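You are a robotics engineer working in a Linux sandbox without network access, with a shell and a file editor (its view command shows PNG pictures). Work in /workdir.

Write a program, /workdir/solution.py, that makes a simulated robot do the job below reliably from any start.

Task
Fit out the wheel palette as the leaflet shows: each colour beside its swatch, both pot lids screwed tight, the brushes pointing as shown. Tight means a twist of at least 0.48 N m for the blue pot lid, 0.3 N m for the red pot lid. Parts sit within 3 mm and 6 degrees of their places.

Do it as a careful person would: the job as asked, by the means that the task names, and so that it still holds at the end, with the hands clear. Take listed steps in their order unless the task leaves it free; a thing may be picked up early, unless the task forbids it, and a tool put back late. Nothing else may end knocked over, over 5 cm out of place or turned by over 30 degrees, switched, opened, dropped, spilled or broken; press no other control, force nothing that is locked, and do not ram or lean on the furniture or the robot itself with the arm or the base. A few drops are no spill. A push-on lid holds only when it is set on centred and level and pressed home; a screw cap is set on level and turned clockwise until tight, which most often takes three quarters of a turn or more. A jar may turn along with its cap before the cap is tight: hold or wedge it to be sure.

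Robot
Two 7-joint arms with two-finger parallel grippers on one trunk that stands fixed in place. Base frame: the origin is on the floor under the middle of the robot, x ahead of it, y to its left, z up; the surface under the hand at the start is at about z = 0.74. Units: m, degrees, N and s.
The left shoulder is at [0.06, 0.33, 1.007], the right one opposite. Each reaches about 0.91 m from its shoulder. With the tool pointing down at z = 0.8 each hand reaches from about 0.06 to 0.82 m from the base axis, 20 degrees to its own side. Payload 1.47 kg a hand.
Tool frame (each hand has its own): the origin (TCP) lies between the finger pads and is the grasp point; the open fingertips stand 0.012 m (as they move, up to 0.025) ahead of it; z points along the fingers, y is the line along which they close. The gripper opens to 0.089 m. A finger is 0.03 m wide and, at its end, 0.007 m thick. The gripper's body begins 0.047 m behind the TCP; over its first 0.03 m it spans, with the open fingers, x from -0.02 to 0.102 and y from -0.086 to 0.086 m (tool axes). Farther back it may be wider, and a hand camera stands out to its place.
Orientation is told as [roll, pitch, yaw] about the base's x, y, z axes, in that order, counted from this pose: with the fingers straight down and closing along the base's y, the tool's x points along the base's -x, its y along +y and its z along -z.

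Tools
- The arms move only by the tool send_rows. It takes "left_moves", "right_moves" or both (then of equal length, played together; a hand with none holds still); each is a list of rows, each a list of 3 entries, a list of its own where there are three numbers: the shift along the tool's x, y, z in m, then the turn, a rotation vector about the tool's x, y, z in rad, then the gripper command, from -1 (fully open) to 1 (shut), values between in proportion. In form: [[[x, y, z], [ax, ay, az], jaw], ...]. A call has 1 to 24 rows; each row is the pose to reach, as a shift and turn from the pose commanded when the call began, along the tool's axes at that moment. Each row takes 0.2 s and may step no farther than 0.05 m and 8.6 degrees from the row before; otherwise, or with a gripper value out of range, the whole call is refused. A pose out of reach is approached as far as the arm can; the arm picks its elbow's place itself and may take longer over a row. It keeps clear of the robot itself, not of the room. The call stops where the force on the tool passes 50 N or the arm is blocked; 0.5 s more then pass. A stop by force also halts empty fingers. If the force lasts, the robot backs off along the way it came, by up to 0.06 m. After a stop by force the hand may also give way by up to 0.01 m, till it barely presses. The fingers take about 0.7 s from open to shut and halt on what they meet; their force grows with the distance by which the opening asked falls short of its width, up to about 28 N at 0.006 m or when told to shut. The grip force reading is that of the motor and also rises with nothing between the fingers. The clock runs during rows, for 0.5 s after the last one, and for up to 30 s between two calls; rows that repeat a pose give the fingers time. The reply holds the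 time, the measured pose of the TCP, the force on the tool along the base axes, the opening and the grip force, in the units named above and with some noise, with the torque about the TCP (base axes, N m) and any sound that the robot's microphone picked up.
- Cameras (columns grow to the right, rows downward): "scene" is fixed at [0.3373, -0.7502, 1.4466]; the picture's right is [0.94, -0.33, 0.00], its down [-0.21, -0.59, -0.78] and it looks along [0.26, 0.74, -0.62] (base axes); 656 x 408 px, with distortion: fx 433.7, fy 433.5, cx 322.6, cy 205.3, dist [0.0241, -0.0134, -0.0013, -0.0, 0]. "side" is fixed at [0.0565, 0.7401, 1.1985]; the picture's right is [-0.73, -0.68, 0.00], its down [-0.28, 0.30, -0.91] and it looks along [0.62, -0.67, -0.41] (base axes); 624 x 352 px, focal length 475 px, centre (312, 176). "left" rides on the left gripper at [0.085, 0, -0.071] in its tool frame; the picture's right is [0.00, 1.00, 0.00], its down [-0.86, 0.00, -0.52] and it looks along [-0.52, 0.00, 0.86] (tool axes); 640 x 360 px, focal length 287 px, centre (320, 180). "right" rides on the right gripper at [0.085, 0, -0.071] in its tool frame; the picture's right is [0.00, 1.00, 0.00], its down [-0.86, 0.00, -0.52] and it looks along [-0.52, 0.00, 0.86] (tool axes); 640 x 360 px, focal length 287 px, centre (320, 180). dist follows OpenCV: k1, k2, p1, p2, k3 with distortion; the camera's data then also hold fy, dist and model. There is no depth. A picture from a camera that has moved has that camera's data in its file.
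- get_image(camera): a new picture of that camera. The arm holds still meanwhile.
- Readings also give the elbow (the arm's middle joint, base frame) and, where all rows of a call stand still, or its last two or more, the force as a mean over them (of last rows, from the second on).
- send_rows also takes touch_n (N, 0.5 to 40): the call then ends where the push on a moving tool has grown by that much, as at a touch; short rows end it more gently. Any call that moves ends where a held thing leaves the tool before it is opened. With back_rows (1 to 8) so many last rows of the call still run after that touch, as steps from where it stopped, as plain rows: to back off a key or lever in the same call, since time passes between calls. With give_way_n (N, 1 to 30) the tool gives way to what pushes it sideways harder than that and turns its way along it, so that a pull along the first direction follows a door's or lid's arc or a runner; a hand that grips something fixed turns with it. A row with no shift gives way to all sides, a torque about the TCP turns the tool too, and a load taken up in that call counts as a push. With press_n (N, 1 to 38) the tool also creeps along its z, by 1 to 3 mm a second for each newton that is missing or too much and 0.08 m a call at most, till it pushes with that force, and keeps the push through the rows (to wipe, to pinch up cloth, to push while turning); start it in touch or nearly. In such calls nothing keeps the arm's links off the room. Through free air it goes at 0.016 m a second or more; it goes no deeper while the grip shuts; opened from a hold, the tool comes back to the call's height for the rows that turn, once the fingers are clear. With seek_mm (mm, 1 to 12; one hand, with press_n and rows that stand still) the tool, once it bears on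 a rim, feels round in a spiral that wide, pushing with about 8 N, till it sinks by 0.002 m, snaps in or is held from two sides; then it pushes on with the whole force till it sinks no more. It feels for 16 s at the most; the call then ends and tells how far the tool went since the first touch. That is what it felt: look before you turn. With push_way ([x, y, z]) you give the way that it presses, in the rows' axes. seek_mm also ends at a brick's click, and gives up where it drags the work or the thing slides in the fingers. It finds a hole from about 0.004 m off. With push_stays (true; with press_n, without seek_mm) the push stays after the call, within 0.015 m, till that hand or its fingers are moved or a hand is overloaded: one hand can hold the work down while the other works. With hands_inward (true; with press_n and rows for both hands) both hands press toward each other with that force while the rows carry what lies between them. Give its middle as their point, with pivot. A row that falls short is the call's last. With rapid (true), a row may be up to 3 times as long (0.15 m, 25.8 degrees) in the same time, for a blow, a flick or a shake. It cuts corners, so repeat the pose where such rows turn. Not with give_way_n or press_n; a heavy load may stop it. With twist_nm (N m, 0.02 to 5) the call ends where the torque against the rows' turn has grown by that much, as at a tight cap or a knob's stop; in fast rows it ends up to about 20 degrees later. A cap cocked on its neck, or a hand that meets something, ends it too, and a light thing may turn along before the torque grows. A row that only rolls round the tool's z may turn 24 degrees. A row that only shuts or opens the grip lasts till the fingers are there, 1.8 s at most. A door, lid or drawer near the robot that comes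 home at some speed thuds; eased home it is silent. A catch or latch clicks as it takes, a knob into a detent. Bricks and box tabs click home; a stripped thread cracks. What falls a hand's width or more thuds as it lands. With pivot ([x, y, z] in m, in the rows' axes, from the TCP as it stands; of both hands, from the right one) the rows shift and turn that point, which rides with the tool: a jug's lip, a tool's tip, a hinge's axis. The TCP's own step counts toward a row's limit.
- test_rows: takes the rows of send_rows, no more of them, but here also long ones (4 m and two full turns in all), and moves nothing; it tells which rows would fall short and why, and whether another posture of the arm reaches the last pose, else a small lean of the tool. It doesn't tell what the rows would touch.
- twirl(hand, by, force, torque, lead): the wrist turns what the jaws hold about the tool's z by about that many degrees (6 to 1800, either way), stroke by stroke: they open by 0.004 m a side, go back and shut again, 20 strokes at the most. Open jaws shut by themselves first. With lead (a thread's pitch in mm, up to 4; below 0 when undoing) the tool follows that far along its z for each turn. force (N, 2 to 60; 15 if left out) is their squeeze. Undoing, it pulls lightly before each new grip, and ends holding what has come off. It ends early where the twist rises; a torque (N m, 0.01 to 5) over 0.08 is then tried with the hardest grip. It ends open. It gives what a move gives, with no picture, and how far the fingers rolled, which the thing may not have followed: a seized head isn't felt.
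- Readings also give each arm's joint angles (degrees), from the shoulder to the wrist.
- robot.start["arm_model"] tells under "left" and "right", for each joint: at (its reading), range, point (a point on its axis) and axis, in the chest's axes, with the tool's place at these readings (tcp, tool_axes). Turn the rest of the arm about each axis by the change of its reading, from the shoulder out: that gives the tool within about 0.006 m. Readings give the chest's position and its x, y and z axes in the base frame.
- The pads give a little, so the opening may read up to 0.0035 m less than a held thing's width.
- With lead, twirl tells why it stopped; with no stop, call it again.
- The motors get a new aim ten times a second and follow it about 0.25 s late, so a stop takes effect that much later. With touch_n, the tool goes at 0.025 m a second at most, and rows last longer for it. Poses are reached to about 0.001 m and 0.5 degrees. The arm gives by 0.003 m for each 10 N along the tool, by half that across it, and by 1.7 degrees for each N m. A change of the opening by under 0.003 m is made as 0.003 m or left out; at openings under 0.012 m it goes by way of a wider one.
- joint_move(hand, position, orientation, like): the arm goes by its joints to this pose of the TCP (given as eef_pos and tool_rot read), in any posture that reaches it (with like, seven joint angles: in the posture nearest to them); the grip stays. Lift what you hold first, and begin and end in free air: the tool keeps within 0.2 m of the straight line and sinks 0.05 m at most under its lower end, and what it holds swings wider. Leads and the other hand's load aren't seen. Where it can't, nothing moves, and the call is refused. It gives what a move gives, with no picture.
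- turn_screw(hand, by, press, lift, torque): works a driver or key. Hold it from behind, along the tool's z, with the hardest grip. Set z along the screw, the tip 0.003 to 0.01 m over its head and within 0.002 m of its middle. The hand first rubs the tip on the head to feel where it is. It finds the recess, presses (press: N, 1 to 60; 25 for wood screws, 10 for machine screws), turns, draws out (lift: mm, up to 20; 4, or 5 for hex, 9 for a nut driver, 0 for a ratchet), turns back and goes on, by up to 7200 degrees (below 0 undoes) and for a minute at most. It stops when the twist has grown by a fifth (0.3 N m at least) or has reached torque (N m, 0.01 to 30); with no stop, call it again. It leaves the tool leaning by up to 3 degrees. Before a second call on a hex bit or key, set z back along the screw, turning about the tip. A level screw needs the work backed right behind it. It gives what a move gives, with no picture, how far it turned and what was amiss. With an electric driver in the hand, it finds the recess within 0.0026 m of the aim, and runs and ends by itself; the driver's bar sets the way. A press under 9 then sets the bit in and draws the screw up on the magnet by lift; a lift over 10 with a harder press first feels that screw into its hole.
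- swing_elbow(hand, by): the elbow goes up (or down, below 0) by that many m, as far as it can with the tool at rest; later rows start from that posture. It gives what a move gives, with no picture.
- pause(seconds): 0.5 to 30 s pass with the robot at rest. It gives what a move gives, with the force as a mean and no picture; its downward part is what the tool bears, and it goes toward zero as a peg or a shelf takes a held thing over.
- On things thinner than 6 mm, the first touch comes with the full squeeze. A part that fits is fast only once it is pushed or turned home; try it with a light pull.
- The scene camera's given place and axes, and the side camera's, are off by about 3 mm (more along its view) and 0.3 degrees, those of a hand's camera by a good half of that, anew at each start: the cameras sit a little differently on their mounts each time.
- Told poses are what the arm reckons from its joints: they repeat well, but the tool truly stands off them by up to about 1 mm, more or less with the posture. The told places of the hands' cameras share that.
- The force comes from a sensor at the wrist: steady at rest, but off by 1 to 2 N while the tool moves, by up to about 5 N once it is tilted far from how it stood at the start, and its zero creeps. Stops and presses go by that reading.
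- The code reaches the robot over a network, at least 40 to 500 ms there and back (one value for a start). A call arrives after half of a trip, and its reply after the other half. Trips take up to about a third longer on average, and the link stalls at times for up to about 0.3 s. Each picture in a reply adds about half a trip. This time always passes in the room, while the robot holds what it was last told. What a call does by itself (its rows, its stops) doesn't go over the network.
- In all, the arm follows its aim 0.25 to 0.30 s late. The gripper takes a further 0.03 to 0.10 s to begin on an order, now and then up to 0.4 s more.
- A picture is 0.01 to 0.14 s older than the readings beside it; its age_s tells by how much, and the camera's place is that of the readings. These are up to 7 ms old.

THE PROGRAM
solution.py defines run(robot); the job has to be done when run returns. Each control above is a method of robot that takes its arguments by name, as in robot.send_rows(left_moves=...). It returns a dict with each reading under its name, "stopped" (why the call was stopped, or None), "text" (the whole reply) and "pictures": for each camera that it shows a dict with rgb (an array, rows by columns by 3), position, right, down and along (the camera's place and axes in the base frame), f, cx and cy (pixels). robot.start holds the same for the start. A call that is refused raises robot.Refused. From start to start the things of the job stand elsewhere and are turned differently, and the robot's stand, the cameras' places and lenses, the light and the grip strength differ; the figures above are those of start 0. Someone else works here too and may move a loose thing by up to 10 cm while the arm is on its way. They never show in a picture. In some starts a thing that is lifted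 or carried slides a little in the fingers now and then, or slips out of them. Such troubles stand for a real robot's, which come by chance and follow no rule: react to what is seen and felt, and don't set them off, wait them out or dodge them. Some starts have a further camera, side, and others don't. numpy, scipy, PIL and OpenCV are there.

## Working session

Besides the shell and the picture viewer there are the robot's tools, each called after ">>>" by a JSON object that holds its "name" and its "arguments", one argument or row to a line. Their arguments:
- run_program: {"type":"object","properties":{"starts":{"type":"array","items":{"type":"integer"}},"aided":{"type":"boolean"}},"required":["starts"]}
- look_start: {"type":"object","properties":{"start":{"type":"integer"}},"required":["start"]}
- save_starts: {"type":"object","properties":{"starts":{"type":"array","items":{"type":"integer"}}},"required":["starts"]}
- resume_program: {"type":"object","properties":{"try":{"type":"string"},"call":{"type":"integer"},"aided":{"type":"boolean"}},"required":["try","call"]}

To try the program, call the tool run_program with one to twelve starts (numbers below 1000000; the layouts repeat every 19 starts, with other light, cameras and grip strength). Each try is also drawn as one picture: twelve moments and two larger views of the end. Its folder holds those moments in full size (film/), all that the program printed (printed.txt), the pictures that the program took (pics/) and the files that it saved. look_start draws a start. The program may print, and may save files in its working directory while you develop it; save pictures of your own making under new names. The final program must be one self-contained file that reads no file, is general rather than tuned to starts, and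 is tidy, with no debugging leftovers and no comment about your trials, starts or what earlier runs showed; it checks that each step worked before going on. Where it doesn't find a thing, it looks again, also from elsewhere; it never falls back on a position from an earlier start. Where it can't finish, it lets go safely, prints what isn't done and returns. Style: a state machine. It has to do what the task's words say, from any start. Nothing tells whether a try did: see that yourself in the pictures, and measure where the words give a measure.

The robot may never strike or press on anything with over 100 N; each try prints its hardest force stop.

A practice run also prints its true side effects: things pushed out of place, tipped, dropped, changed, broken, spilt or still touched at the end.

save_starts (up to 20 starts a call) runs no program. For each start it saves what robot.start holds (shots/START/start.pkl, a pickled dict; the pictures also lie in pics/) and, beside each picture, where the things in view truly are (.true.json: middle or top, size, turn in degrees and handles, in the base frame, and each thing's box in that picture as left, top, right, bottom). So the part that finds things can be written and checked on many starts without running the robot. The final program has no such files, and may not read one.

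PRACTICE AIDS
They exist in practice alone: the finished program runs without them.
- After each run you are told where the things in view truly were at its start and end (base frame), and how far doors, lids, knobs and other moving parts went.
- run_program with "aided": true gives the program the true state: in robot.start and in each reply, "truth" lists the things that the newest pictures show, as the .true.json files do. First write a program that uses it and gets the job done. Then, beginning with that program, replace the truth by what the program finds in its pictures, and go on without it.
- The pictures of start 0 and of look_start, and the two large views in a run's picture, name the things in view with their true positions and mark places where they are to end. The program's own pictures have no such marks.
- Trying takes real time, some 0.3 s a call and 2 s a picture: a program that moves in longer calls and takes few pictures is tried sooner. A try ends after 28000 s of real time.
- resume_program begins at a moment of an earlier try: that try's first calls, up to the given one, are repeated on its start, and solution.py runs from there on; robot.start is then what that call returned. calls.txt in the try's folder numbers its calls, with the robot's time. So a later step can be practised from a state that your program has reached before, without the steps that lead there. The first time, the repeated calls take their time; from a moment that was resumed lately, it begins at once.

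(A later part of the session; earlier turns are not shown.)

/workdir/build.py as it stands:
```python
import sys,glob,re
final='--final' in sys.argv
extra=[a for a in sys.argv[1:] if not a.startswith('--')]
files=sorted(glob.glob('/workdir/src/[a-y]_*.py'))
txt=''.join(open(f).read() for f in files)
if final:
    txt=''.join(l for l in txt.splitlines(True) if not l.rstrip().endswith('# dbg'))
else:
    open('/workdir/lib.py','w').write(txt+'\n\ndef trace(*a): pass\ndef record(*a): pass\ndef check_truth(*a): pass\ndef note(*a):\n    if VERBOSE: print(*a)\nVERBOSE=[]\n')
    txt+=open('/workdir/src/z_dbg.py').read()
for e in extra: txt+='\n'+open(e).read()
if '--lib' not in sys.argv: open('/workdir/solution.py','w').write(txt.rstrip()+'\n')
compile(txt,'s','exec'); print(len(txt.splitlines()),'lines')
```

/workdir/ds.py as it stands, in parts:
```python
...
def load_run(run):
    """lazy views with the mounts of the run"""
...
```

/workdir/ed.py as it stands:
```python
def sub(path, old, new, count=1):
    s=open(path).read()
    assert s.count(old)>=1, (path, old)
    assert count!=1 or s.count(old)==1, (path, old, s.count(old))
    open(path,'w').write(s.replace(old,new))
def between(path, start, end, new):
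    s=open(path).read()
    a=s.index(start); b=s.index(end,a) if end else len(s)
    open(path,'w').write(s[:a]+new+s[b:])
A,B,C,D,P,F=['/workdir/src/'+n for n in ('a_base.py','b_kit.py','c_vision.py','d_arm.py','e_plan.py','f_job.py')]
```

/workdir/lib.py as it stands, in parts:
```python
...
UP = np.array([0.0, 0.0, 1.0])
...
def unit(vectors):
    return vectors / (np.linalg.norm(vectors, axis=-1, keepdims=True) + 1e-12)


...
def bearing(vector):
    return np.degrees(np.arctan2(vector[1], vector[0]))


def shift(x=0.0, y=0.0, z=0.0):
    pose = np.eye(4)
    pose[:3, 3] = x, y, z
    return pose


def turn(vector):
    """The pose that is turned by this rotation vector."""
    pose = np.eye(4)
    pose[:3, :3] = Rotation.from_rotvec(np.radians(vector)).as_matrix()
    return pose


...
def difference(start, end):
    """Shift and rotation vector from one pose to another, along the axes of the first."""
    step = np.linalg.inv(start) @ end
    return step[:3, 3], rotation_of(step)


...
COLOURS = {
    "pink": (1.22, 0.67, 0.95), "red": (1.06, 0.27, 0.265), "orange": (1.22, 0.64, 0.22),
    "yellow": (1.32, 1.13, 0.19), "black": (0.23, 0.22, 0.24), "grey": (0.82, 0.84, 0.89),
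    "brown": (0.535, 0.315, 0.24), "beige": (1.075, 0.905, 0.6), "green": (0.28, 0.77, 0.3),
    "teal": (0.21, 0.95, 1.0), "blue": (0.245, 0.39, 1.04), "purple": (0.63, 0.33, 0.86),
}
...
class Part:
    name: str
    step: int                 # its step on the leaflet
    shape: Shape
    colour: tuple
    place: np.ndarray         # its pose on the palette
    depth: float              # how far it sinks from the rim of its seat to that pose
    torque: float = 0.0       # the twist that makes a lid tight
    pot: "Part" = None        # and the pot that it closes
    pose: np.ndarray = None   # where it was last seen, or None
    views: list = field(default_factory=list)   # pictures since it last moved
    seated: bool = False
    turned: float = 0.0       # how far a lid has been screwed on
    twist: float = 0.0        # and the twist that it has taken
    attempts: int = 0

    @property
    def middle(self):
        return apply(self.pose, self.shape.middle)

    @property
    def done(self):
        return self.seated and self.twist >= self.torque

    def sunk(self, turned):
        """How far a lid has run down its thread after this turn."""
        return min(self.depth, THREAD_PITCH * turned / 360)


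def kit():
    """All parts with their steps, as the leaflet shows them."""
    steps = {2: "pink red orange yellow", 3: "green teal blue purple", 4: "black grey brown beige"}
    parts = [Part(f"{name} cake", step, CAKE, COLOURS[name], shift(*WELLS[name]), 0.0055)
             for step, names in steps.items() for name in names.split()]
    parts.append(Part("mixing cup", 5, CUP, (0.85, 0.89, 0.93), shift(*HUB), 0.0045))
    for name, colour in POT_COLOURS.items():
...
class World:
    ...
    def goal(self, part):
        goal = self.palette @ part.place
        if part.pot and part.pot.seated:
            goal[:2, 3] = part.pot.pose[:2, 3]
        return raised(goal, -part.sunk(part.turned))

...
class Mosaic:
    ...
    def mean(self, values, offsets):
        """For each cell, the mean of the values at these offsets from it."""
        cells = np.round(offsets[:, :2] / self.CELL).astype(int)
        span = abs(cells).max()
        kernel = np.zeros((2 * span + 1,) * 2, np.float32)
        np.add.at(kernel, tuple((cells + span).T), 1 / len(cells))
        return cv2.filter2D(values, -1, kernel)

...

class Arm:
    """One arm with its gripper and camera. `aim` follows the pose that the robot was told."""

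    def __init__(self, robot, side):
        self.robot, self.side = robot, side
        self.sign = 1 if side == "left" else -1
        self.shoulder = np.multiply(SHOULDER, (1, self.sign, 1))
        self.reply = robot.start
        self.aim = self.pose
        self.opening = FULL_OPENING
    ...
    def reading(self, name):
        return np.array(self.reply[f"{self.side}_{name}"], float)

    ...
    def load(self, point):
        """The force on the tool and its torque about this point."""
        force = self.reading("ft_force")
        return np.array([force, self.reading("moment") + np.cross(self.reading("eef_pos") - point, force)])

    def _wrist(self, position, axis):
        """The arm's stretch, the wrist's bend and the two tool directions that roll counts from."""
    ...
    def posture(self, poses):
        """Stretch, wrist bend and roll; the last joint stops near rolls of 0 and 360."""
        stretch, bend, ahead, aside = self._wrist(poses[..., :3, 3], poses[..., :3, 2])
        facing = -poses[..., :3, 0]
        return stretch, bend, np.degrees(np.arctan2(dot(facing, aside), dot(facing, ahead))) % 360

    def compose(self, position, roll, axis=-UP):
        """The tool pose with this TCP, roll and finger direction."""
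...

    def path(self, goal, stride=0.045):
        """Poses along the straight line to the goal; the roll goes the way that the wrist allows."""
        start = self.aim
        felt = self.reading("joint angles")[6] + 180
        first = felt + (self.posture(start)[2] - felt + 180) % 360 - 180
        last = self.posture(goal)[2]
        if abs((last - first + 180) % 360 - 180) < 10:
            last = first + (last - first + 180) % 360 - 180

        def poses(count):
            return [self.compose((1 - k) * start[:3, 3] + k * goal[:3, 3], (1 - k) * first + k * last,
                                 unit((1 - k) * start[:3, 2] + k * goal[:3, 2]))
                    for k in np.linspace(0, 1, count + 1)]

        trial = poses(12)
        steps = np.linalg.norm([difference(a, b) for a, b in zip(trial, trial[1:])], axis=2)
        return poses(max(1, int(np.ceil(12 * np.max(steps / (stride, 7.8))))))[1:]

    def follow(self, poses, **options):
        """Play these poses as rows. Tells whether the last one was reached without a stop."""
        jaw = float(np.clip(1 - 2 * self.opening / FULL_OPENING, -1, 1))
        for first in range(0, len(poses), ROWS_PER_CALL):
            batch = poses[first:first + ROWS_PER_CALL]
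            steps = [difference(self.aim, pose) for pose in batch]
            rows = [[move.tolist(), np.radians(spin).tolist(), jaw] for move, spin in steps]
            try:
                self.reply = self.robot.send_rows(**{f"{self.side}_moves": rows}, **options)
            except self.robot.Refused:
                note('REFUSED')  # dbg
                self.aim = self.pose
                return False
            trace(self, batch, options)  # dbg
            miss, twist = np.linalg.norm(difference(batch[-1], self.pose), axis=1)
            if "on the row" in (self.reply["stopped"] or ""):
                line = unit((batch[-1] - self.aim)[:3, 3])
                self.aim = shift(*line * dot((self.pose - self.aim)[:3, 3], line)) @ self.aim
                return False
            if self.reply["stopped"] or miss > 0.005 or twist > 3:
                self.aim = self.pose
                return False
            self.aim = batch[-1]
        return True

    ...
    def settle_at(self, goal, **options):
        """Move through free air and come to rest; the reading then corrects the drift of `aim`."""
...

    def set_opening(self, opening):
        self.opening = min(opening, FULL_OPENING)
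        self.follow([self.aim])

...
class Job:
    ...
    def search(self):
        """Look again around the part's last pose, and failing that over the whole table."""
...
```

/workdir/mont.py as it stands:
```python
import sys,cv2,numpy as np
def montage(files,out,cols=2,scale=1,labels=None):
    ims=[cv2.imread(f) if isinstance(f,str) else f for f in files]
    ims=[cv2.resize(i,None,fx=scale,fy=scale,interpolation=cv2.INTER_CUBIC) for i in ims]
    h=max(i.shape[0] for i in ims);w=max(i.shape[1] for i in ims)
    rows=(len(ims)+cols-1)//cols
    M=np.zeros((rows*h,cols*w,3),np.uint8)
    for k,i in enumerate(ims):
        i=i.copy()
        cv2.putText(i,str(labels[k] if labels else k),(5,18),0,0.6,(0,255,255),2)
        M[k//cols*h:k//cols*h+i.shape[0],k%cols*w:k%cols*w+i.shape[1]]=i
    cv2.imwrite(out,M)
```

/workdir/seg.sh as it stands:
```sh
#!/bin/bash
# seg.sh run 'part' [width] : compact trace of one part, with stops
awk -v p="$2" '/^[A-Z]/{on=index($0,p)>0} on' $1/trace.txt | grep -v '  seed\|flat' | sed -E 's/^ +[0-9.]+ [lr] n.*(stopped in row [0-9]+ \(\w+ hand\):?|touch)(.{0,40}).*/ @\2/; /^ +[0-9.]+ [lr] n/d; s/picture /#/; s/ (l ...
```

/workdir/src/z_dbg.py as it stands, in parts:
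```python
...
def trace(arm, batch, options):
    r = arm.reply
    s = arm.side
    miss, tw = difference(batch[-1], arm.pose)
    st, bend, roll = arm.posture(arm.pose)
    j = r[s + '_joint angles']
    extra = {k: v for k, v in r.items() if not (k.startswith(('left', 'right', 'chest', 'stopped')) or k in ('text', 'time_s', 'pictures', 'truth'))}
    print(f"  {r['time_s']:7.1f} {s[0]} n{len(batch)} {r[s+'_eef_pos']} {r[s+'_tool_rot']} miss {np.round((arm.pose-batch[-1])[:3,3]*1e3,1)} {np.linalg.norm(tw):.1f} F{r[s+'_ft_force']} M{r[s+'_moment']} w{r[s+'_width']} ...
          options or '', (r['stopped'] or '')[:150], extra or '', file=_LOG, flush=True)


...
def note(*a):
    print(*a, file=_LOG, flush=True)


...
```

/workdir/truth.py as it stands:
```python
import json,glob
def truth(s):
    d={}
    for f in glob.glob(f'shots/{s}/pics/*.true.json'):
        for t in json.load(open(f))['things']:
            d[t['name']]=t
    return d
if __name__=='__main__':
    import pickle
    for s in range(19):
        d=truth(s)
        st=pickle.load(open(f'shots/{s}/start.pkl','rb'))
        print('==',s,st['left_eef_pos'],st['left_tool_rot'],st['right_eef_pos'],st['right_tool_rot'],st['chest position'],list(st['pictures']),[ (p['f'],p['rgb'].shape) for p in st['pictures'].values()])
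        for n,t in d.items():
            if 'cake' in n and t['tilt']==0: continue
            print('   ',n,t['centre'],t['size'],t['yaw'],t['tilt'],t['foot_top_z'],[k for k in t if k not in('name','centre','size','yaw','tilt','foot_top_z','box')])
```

```bash
cd /workdir; export OMP_NUM_THREADS=1 OPENBLAS_NUM_THREADS=1; python - <<'E'
from ed import *
between(D,'    def path(self','    def follow','''    def path(self, goal, stride=0.045):
        """Rows along the straight line to the goal.

        The roll goes the way that the wrist allows, and a leaning tool is
        righted wherever the wrist would otherwise stretch out straight.
        """
        start = self.aim
        felt = self.reading("joint angles")[6] + 180
        (_, first_bend, first), (_, last_bend, last) = self.posture(start), self.posture(goal)
        first = felt + (first - felt + 180) % 360 - 180
        if abs((last - first + 180) % 360 - 180) < 10:
            last = first + (last - first + 180) % 360 - 180
        poses, righting = [start], np.linspace(0, 1, 41)[:, None]
        for k in np.linspace(0, 1, 17)[1:-1]:
            axis, position = ((1 - k) * start + k * goal)[:3, 2:].T
            axes = unit((1 - righting) * axis - righting * UP)
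            bent = self._wrist(position, axes)[1] > min(28, first_bend - 1, last_bend - 1)
            poses.append(self.compose(position, (1 - k) * first + k * last, axes[bent.argmax()]))
        return spaced(poses + [goal], stride)

''')
sub(D,'''class Arm:
''','''def spaced(poses, stride):
    """Evenly spaced poses along these, from one step after the first on, within the limits of a row."""
    steps = np.array([difference(start, end) for start, end in zip(poses, poses[1:])])
    marks = np.cumsum([0, *np.max(np.linalg.norm(steps, axis=2) / (stride, 7.8), axis=1) + 1e-9])
    between = np.interp(np.linspace(0, marks[-1], int(marks[-1]) + 2)[1:-1], marks, np.arange(len(poses)))
    return [poses[k] @ shift(*share * steps[k, 0]) @ turn(share * steps[k, 1])
            for k, share in zip(between.astype(int), between % 1)] + poses[-1:]


class Arm:
''')
sub(D,'''    def set_opening(self''','''    @property
    def wound(self):
        """How far the first and the third joint have turned against each other."""
        return abs(self.reading("joint angles")[2])

    def unwind(self):
        """Take the plain posture for the present pose, in free air."""
        like = self.reading("joint angles") * (1, 0, 0, 1, 0, 1, 1)
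        like[0] = -self.sign * bearing(self.aim[:3, 3] - self.shoulder)
        try:
            self.reply = self.robot.joint_move(hand=self.side, position=self.reading("eef_pos").tolist(),
                                               orientation=self.reading("tool_rot").tolist(), like=like.tolist())
        except self.robot.Refused:
            note('REFUSED unwind')  # dbg
            return
        trace(self, [self.aim], 'unwind')  # dbg
        self.aim = self.pose

    def set_opening(self''')
sub('/workdir/src/z_dbg.py',''' j5 {j[4]}",''',''' j5 {j[4]} J {j[0]:.0f} {j[1]:.0f} {j[2]:.0f}",''')
sub('/workdir/src/z_dbg.py','''extra or '', file''','''extra or '', *__import__('re').findall(r'\\(row \\d+: [^;]*', r['text'])[:1], file''')
E
cat > x_elbow.py <<'E'
def run(robot):
    arm = Arm(robot, 'right'); arm.opening = 0.0
    def show(tag):
        r = arm.reply
        print(tag, r['time_s'], r['right_eef_pos'], np.round(r['right_joint angles']).astype(int), r['stopped'] or '')
    def park():
        arm.settle_at(arm.compose((0.3, -0.6, 1.0), 45)); show('park')
    park(); arm.unwind(); show('unwound')
    for x, y, roll in ((0.73, -0.35, 80), (0.6253, 0.0663, 60), (0.42, -0.15, 80), (0.62, 0.0, 80), (0.4, -0.45, 80), (0.62, 0.0, 80), (0.72, -0.55, 80), (0.62, -0.2, 80)):
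        show(arm.settle_at(arm.compose((x, y, 0.85), roll)))
    park(); arm.unwind(); show('unwound')
    show(arm.settle_at(arm.compose((0.55, 0.1, 0.85), 80)))
    park()
    show(arm.settle_at(arm.compose((0.7, -0.5, 0.85), 80)))
    park()
    show(arm.settle_at(arm.compose((0.55, 0.1, 0.85), 80)))
    park()
E
python build.py x_elbow.py
```

```text
1737 lines
```

>>> {"name": "resume_program", "arguments": {
  "try": "016_start6",
  "call": 347
}}

```text
start 6: the program ran to its end; ended at 700 s after 21 calls; force stops 0; side effects: palette dish is still touched; picture: runs/018_start6/film.png
truly, at the start (base frame, m): wheel palette middle [0.626, 0.008, 0.765], turned -90.0 degrees; green colour cake middle [0.448, 0.258, 0.756], turned -5.0 degrees; pink colour cake middle [0.512, 0.347, 0.756], turned -120.0 degrees; black colour cake middle [0.454, 0.165, 0.756], turned -167.0 degrees; yellow colour cake middle [0.752, 0.39, 0.756], turned -20.0 degrees; blue colour cake middle [0.59, 0.282, 0.756], turned 8.0 degrees; brown colour cake middle [0.567, 0.231, 0.756], turned 90.0 degrees; red colour cake middle [0.695, 0.302, 0.756], turned 92.0 degrees; grey colour cake middle [0.636, 0.308, 0.756], turned 89.0 degrees; teal colour cake middle [0.665, 0.245, 0.756], turned 132.0 degrees; orange colour cake middle [0.697, 0.39, 0.756], turned -103.0 degrees; beige colour cake middle [0.592, 0.357, 0.756], turned 179.0 degrees; purple colour cake middle [0.726, 0.245, 0.756], turned 91.0 degrees; mixing cup middle [0.729, -0.352, 0.759], turned 90.0 degrees; masking tape roll middle [0.43, -0.161, 0.754], turned -30.0 degrees; blue water pot middle [0.73, -0.205, 0.77], turned -90.0 degrees
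truly, at the end (base frame, m): wheel palette middle [0.626, 0.008, 0.765], turned -90.0 degrees; green colour cake middle [0.554, 0.107, 0.77], turned -21.0 degrees; pink colour cake middle [0.626, -0.017, 0.77], turned -156.0 degrees; black colour cake middle [0.698, 0.107, 0.77], turned 99.0 degrees; yellow colour cake middle [0.709, 0.065, 0.77], turned -135.0 degrees; blue colour cake middle [0.554, 0.025, 0.77], turned 33.0 degrees; brown colour cake middle [0.627, 0.149, 0.77], turned 95.0 degrees; red colour cake middle [0.667, -0.006, 0.77], turned 65.0 degrees; grey colour cake middle [0.668, 0.137, 0.77], turned 109.0 degrees; teal colour cake middle [0.543, 0.066, 0.77], turned 137.0 degrees; orange colour cake middle [0.697, 0.025, 0.77], turned 21.0 degrees; beige colour cake middle [0.585, 0.138, 0.77], turned 144.0 degrees; purple colour cake middle [0.584, -0.006, 0.77], turned 35.0 degrees; mixing cup middle [0.3, -0.598, 0.976], turned 64.0 degrees; masking tape roll middle [0.37, -0.123, 0.749], turned 4.0 degrees; blue water pot middle [0.73, -0.205, 0.77], turned -90.0 degrees
park 639.3 [0.3005, -0.5992, 1.0008] [ 58 -89 -51 126 -64 120 -76] 
unwound 641.4 [0.301, -0.5988, 1.0009] [   0  -31  -40  132  -20   73 -116] 
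True 646.3 [0.73, -0.3512, 0.8507] [  13   50  -25   66   20   68 -110] 
True 649.5 [0.6249, 0.0659, 0.8497] [  41   54  -11   57   10   70 -124] 
True 652.0 [0.4198, -0.1502, 0.8498] [ 46  -2 -19 141  -1  41 -99] 
True 654.4 [0.62, -0.0002, 0.8503] [  41   43  -15   76   12   63 -106] 
True 658.0 [0.3996, -0.4494, 0.8507] [ 23 -13 -43 148 -14  42 -90] 
True 661.6 [0.6199, 0.0006, 0.849] [  42   43  -16   76   12   63 -107] 
True 665.3 [0.7196, -0.5499, 0.8505] [  -5   57  -28   54   24   73 -110] 
True 668.3 [0.62, -0.2001, 0.8504] [  33   29  -23  100   14   54 -109] 
park 671.9 [0.2995, -0.5998, 1.0013] [   6  -33  -45  132  -24   75 -113] 
unwound 673.9 [0.2996, -0.5998, 1.0008] [ -46  -22   -2  133   -1   69 -134] 
True 679.8 [0.5504, 0.1009, 0.8501] [ 19  48  34  74 -27  66 -86] 
park 684.4 [0.2996, -0.6005, 0.9995] [ -49  -22    0  133    0   69 -135] 
True 687.6 [0.6996, -0.4995, 0.8486] [-22  46  11  71  -9  64 -96] 
park 690.7 [0.2996, -0.5996, 0.9998] [ -49  -22    1  134    0   69 -135] 
True 695.3 [0.5513, 0.0996, 0.8493] [ 18  48  35  74 -28  66 -86] 
park 699.9 [0.2994, -0.6006, 1.0002] [ -51  -22    2  133    1   69 -136]
```

```bash
cd /workdir && export OMP_NUM_THREADS=1 OPENBLAS_NUM_THREADS=1; python - <<'E'
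from ds import *
from mont import montage
fs=[];lb=[]
for run,L_ in (('runs/016_start10',[('SEARCH black brush',0),('ALIGN black brush',0),('ALIGN black brush',2)]),('runs/016_start6',[('SEARCH red brush',0),('ALIGN red brush',0),('ALIGN red brush',2)])):
  get,ctx,L=load_run(run)
  for p,n in L_:
    k=[k for k,c in ctx.items() if re.search(p,c)][n]; fs.append(get(k).file); lb.append(f'{run[14:]} {k} {ctx[k]}')
montage(fs,'v/m.png',cols=3,scale=1,labels=lb)
E
./seg.sh runs/016_start6 'brush' 330 | sed 's/| @ the force on the tool changed by as muc//g; s/| #[0-9]*//g' | grep -v '^SEARCH\|^APPROACH [a-z]*| sight [^|]*$' | head -14
```

```text
APPROACH red| sight red .7 -.6 .7 1.1| plan right 1 .3 0 0
DROP red 8 15
APPROACH black| sight black .66 -.4 .6 .7| plan right 1 .3 0 0
DROP black 0 14
APPROACH black| sight black .55 -.2 -.6 .8| plan right 1 .8 6 0
ALIGN black| held .25 .2 .4 -. | pal .61 .1 -1.2 -.03
SEAT black| gap .1 . .
CHECK black| pal .69 -.1 .2 -.04| sight black .43 -.3 .3 .7
APPROACH red| sight red .65 .3 .2 1.6| plan right 1 .9 4 5
ALIGN red| held .62 .5 .2 -. | pal .81 -.6 .6 .04
SEAT red| gap 7.1 . .| rim -.2 -.3 2.4 -40. 8. -2.| gap 7.2 -.7 -.2| rim .1 -.3 2.6 -64. -4. 2.| gap 6.9 -. -.5| rim -.3 -.4 2.3 -44. 4. -5.| gap 7.0 -.3 .1| 
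SET_ASIDE red
APPROACH red| sight red .51 -.4 -1. 1.1| plan right 1 .6 2 0
ALIGN red| held .31 .3 -.5 -. | pal .73 .6 -.5 -.15
```

View /workdir/v/m.png

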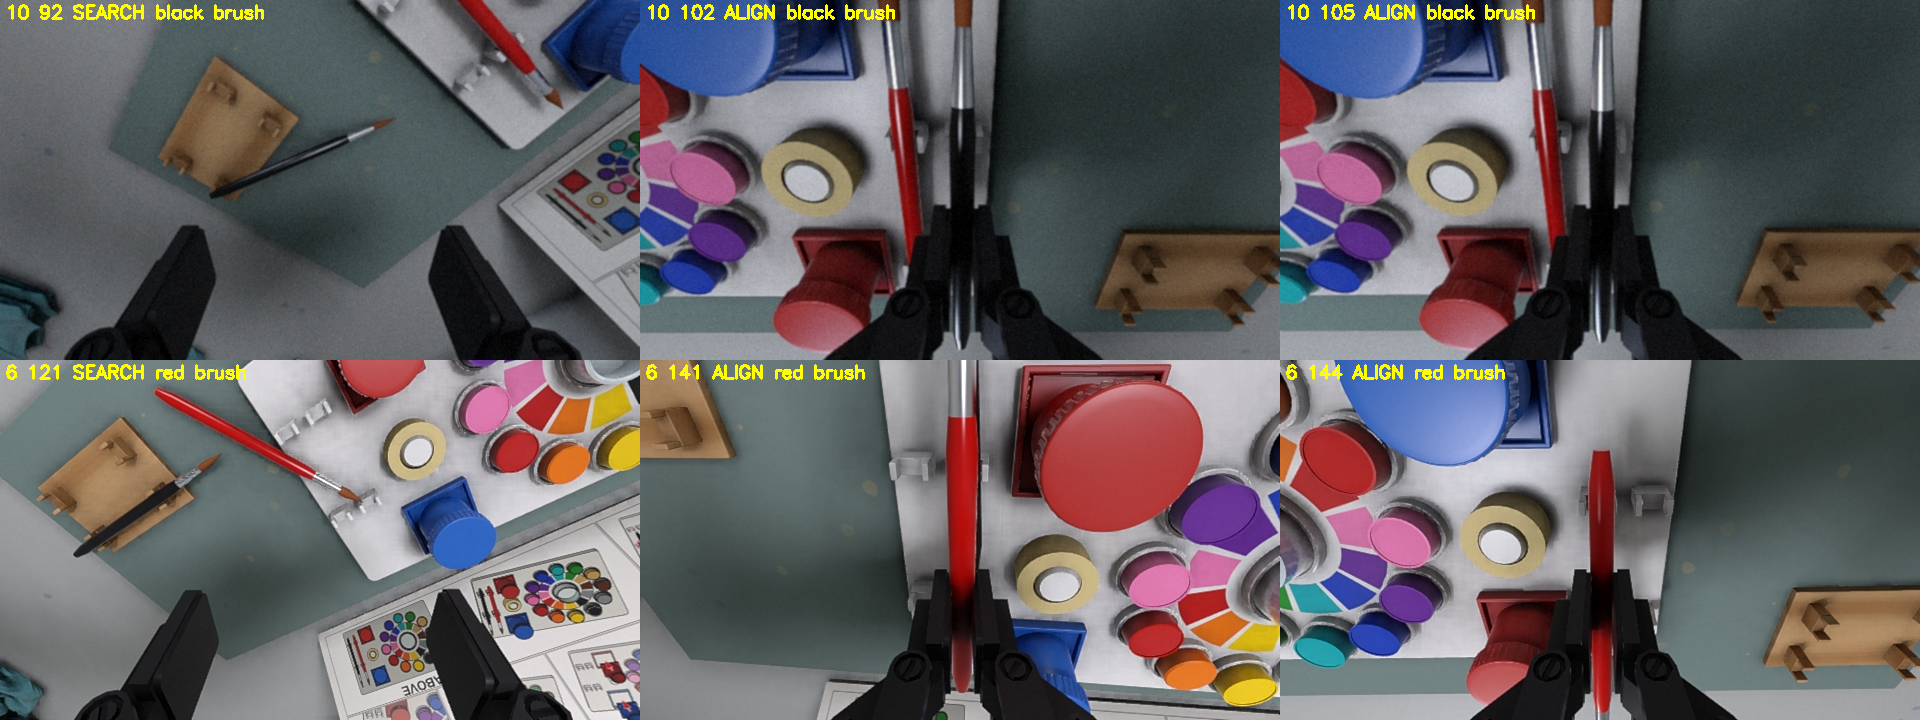

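```bash
cd /workdir && export OMP_NUM_THREADS=1 OPENBLAS_NUM_THREADS=1; cat > t28.py <<'E'
from ds import *
D=[x for x in pickle.load(open('v/face.pkl','rb')) if x['q']>0.45 and x['state']=='ALIGN']
R=np.arange(10,18.01,0.2)
def stat(x,hi,mode):
    s=x['strip'][29:44]@unit(np.array(COLOURS[x['name']])**2)
    p=np.log(s+0.02)[:,4:hi]
    q=p.reshape(3,5,-1).mean(1)
    if mode==0: return np.ptp(p.mean(0))
    if mode==1: return np.ptp(q,axis=1).mean()
    if mode==2: return np.abs(q[:,4:]-q[:,:-4]).max(1).mean()
    if mode==3: q=p.mean(0); return np.abs(q[4:]-q[:-4]).max()
    if mode==4: return np.median(np.abs(q[:,4:]-q[:,:-4]).max(1))
for hi in (18,19,20,21):
  for mode in range(5):
    up=np.array([stat(x,hi,mode) for x in D if not x['flip']]); fl=np.array([round(stat(x,hi,mode),3) for x in D if x['flip']])
    print(R[hi-1].round(1),mode,np.percentile(up,[0,1,3,10,50]).round(2),fl.round(2))
E
python t28.py
```

```text
13.4 0 [0.04 0.08 0.1  0.22 0.4 ] [0.04 0.04 0.14 0.02 0.03]
13.4 1 [0.06 0.1  0.13 0.24 0.41] [0.04 0.05 0.15 0.03 0.05]
13.4 2 [0.04 0.06 0.09 0.18 0.34] [0.03 0.05 0.12 0.01 0.03]
13.4 3 [0.03 0.04 0.07 0.17 0.34] [0.03 0.04 0.12 0.01 0.01]
13.4 4 [0.04 0.05 0.08 0.17 0.35] [0.03 0.06 0.13 0.02 0.03]
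13.6 0 [0.06 0.09 0.14 0.25 0.42] [0.04 0.04 0.17 0.02 0.03]
13.6 1 [0.06 0.1  0.15 0.27 0.44] [0.05 0.06 0.18 0.03 0.05]
13.6 2 [0.04 0.07 0.1  0.2  0.36] [0.04 0.05 0.14 0.01 0.03]
13.6 3 [0.03 0.07 0.09 0.19 0.35] [0.03 0.04 0.14 0.01 0.01]
13.6 4 [0.04 0.07 0.1  0.18 0.36] [0.04 0.06 0.14 0.02 0.03]
13.8 0 [0.06 0.1  0.16 0.26 0.44] [0.04 0.06 0.17 0.02 0.03]
13.8 1 [0.06 0.11 0.16 0.27 0.46] [0.06 0.07 0.18 0.03 0.05]
13.8 2 [0.04 0.08 0.11 0.2  0.38] [0.05 0.05 0.14 0.01 0.03]
13.8 3 [0.03 0.07 0.09 0.19 0.37] [0.04 0.04 0.14 0.01 0.01]
13.8 4 [0.04 0.08 0.11 0.2  0.38] [0.06 0.06 0.14 0.02 0.03]
14.0 0 [0.06 0.1  0.16 0.26 0.47] [0.04 0.11 0.17 0.02 0.03]
14.0 1 [0.07 0.12 0.17 0.28 0.49] [0.07 0.11 0.19 0.03 0.07]
14.0 2 [0.05 0.09 0.15 0.21 0.44] [0.05 0.1  0.14 0.01 0.06]
14.0 3 [0.04 0.08 0.11 0.19 0.41] [0.04 0.07 0.14 0.01 0.01]
14.0 4 [0.05 0.09 0.13 0.21 0.43] [0.06 0.07 0.14 0.02 0.04]
```

```bash
cd /workdir && export OMP_NUM_THREADS=1 OPENBLAS_NUM_THREADS=1; cat > t28.py <<'E'
from ds import *
A=[x for x in pickle.load(open('v/face.pkl','rb')) if x['q']>0.45]
D=[x for x in A if x['state']=='ALIGN']
def prof(x): 
    s=x['strip'][29:44]@unit(np.array(COLOURS[x['name']])**2); return np.log(s+0.02).mean(0)
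def stat(x,hi=21):
    p=prof(x)[:hi]; r=np.arange(hi)
    return np.abs(p-np.polyval(np.polyfit(r[:11],p[:11],1),r))[11:].max()
def stat2(x,hi=20):
    p=prof(x)[2:hi]; r=np.arange(len(p))
    return np.std(p-np.polyval(np.polyfit(r,p,1),r))
def stat3(x,hi=21):
    p=prof(x)[:hi]; return np.abs(p[10:]-2*p[5:-5]+p[:-10]).max()
for x in [x for x in D if x['flip']]+sorted([x for x in D if not x['flip']],key=stat)[:4]:
    p=prof(x); print(x['flip'],x['name'],x['run'][5:],round(x['el']),np.round(100*(p-p[8]))[:27].astype(int))
for f in (stat,stat2,stat3):
  for st in ('ALIGN','APPROACH'):
    d=[x for x in A if x['state']==st]
    print(st,np.percentile([f(x) for x in d if not x['flip']],[0,1,3,10,50]).round(3),np.round([f(x) for x in d if x['flip']],3))
E
python t28.py
```

```text
True beige 016_start1 45 [-1 -1 -1 -1 -1 -1 -1  0  0  1  1  2  3  3  3  3  3  2  0 -1  2 10 22 36 51 62 70]
True teal 016_start10 46 [-2 -1 -1 -1 -1  0  0  1  0 -1 -2 -3 -2 -1  1  1  1  1  2  4  8 14 20 25 29 32 34]
True blue 016_start14 46 [  0   0   1   1   1   1   0   0   0   0   0   0   0  -1  -3  -5  -9 -14 -16 -14   1  19  36  49  55  57  55]
True orange 016_start6 5 [ 1  1  0  0  0  0  0  0  0  0  0 -1 -1 -1 -1 -1 -1 -2 -2 -2 -2 -2 -2 -2 -2 -2 -2]
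True orange 016_start6 50 [ -2  -2  -2  -2  -1  -1   0   0   0   0   0   1   1   1   2   1   1   1   1   2   2   0  -4 -10 -18 -27 -38]
False pink 015_start18 46 [ 4  4  4  3  2  2  1  1  0  0  0  0  0 -1 -2 -4 -6 -8 -8 -7 -3  6 18 29 41 50 57]
False orange 015_start20 80 [  5   5   4   4   3   3   2   1   0  -1  -2  -2  -2  -3  -4  -5  -7 -11 -13 -12 -10 -11 -12 -12 -12 -13 -15]
False pink 016_start10 45 [ 4  3  3  2  2  2  2  1  0 -1  0  0  0  0 -1 -1 -2 -3 -3 -2  1  6 15 26 36 46 55]
False brown 013_start16 41 [ -1  -1  -1  -1  -1   0   0   0   0   0   0   1   1   2   2   2   0  -2  -6  -7  -5  13  36  58  77  96 111]
ALIGN [0.032 0.075 0.115 0.207 0.404] [0.027 0.079 0.16  0.008 0.011]
APPROACH [0.01  0.013 0.032 0.086 0.196] [0.021 0.039 0.062 0.034]
ALIGN [0.005 0.016 0.023 0.044 0.087] [0.013 0.012 0.032 0.001 0.004]
APPROACH [0.003 0.004 0.007 0.018 0.041] [0.004 0.005 0.009 0.003]
ALIGN [0.032 0.069 0.132 0.215 0.54 ] [0.066 0.065 0.142 0.006 0.015]
APPROACH [0.014 0.023 0.038 0.073 0.176] [0.023 0.027 0.047 0.024]
```

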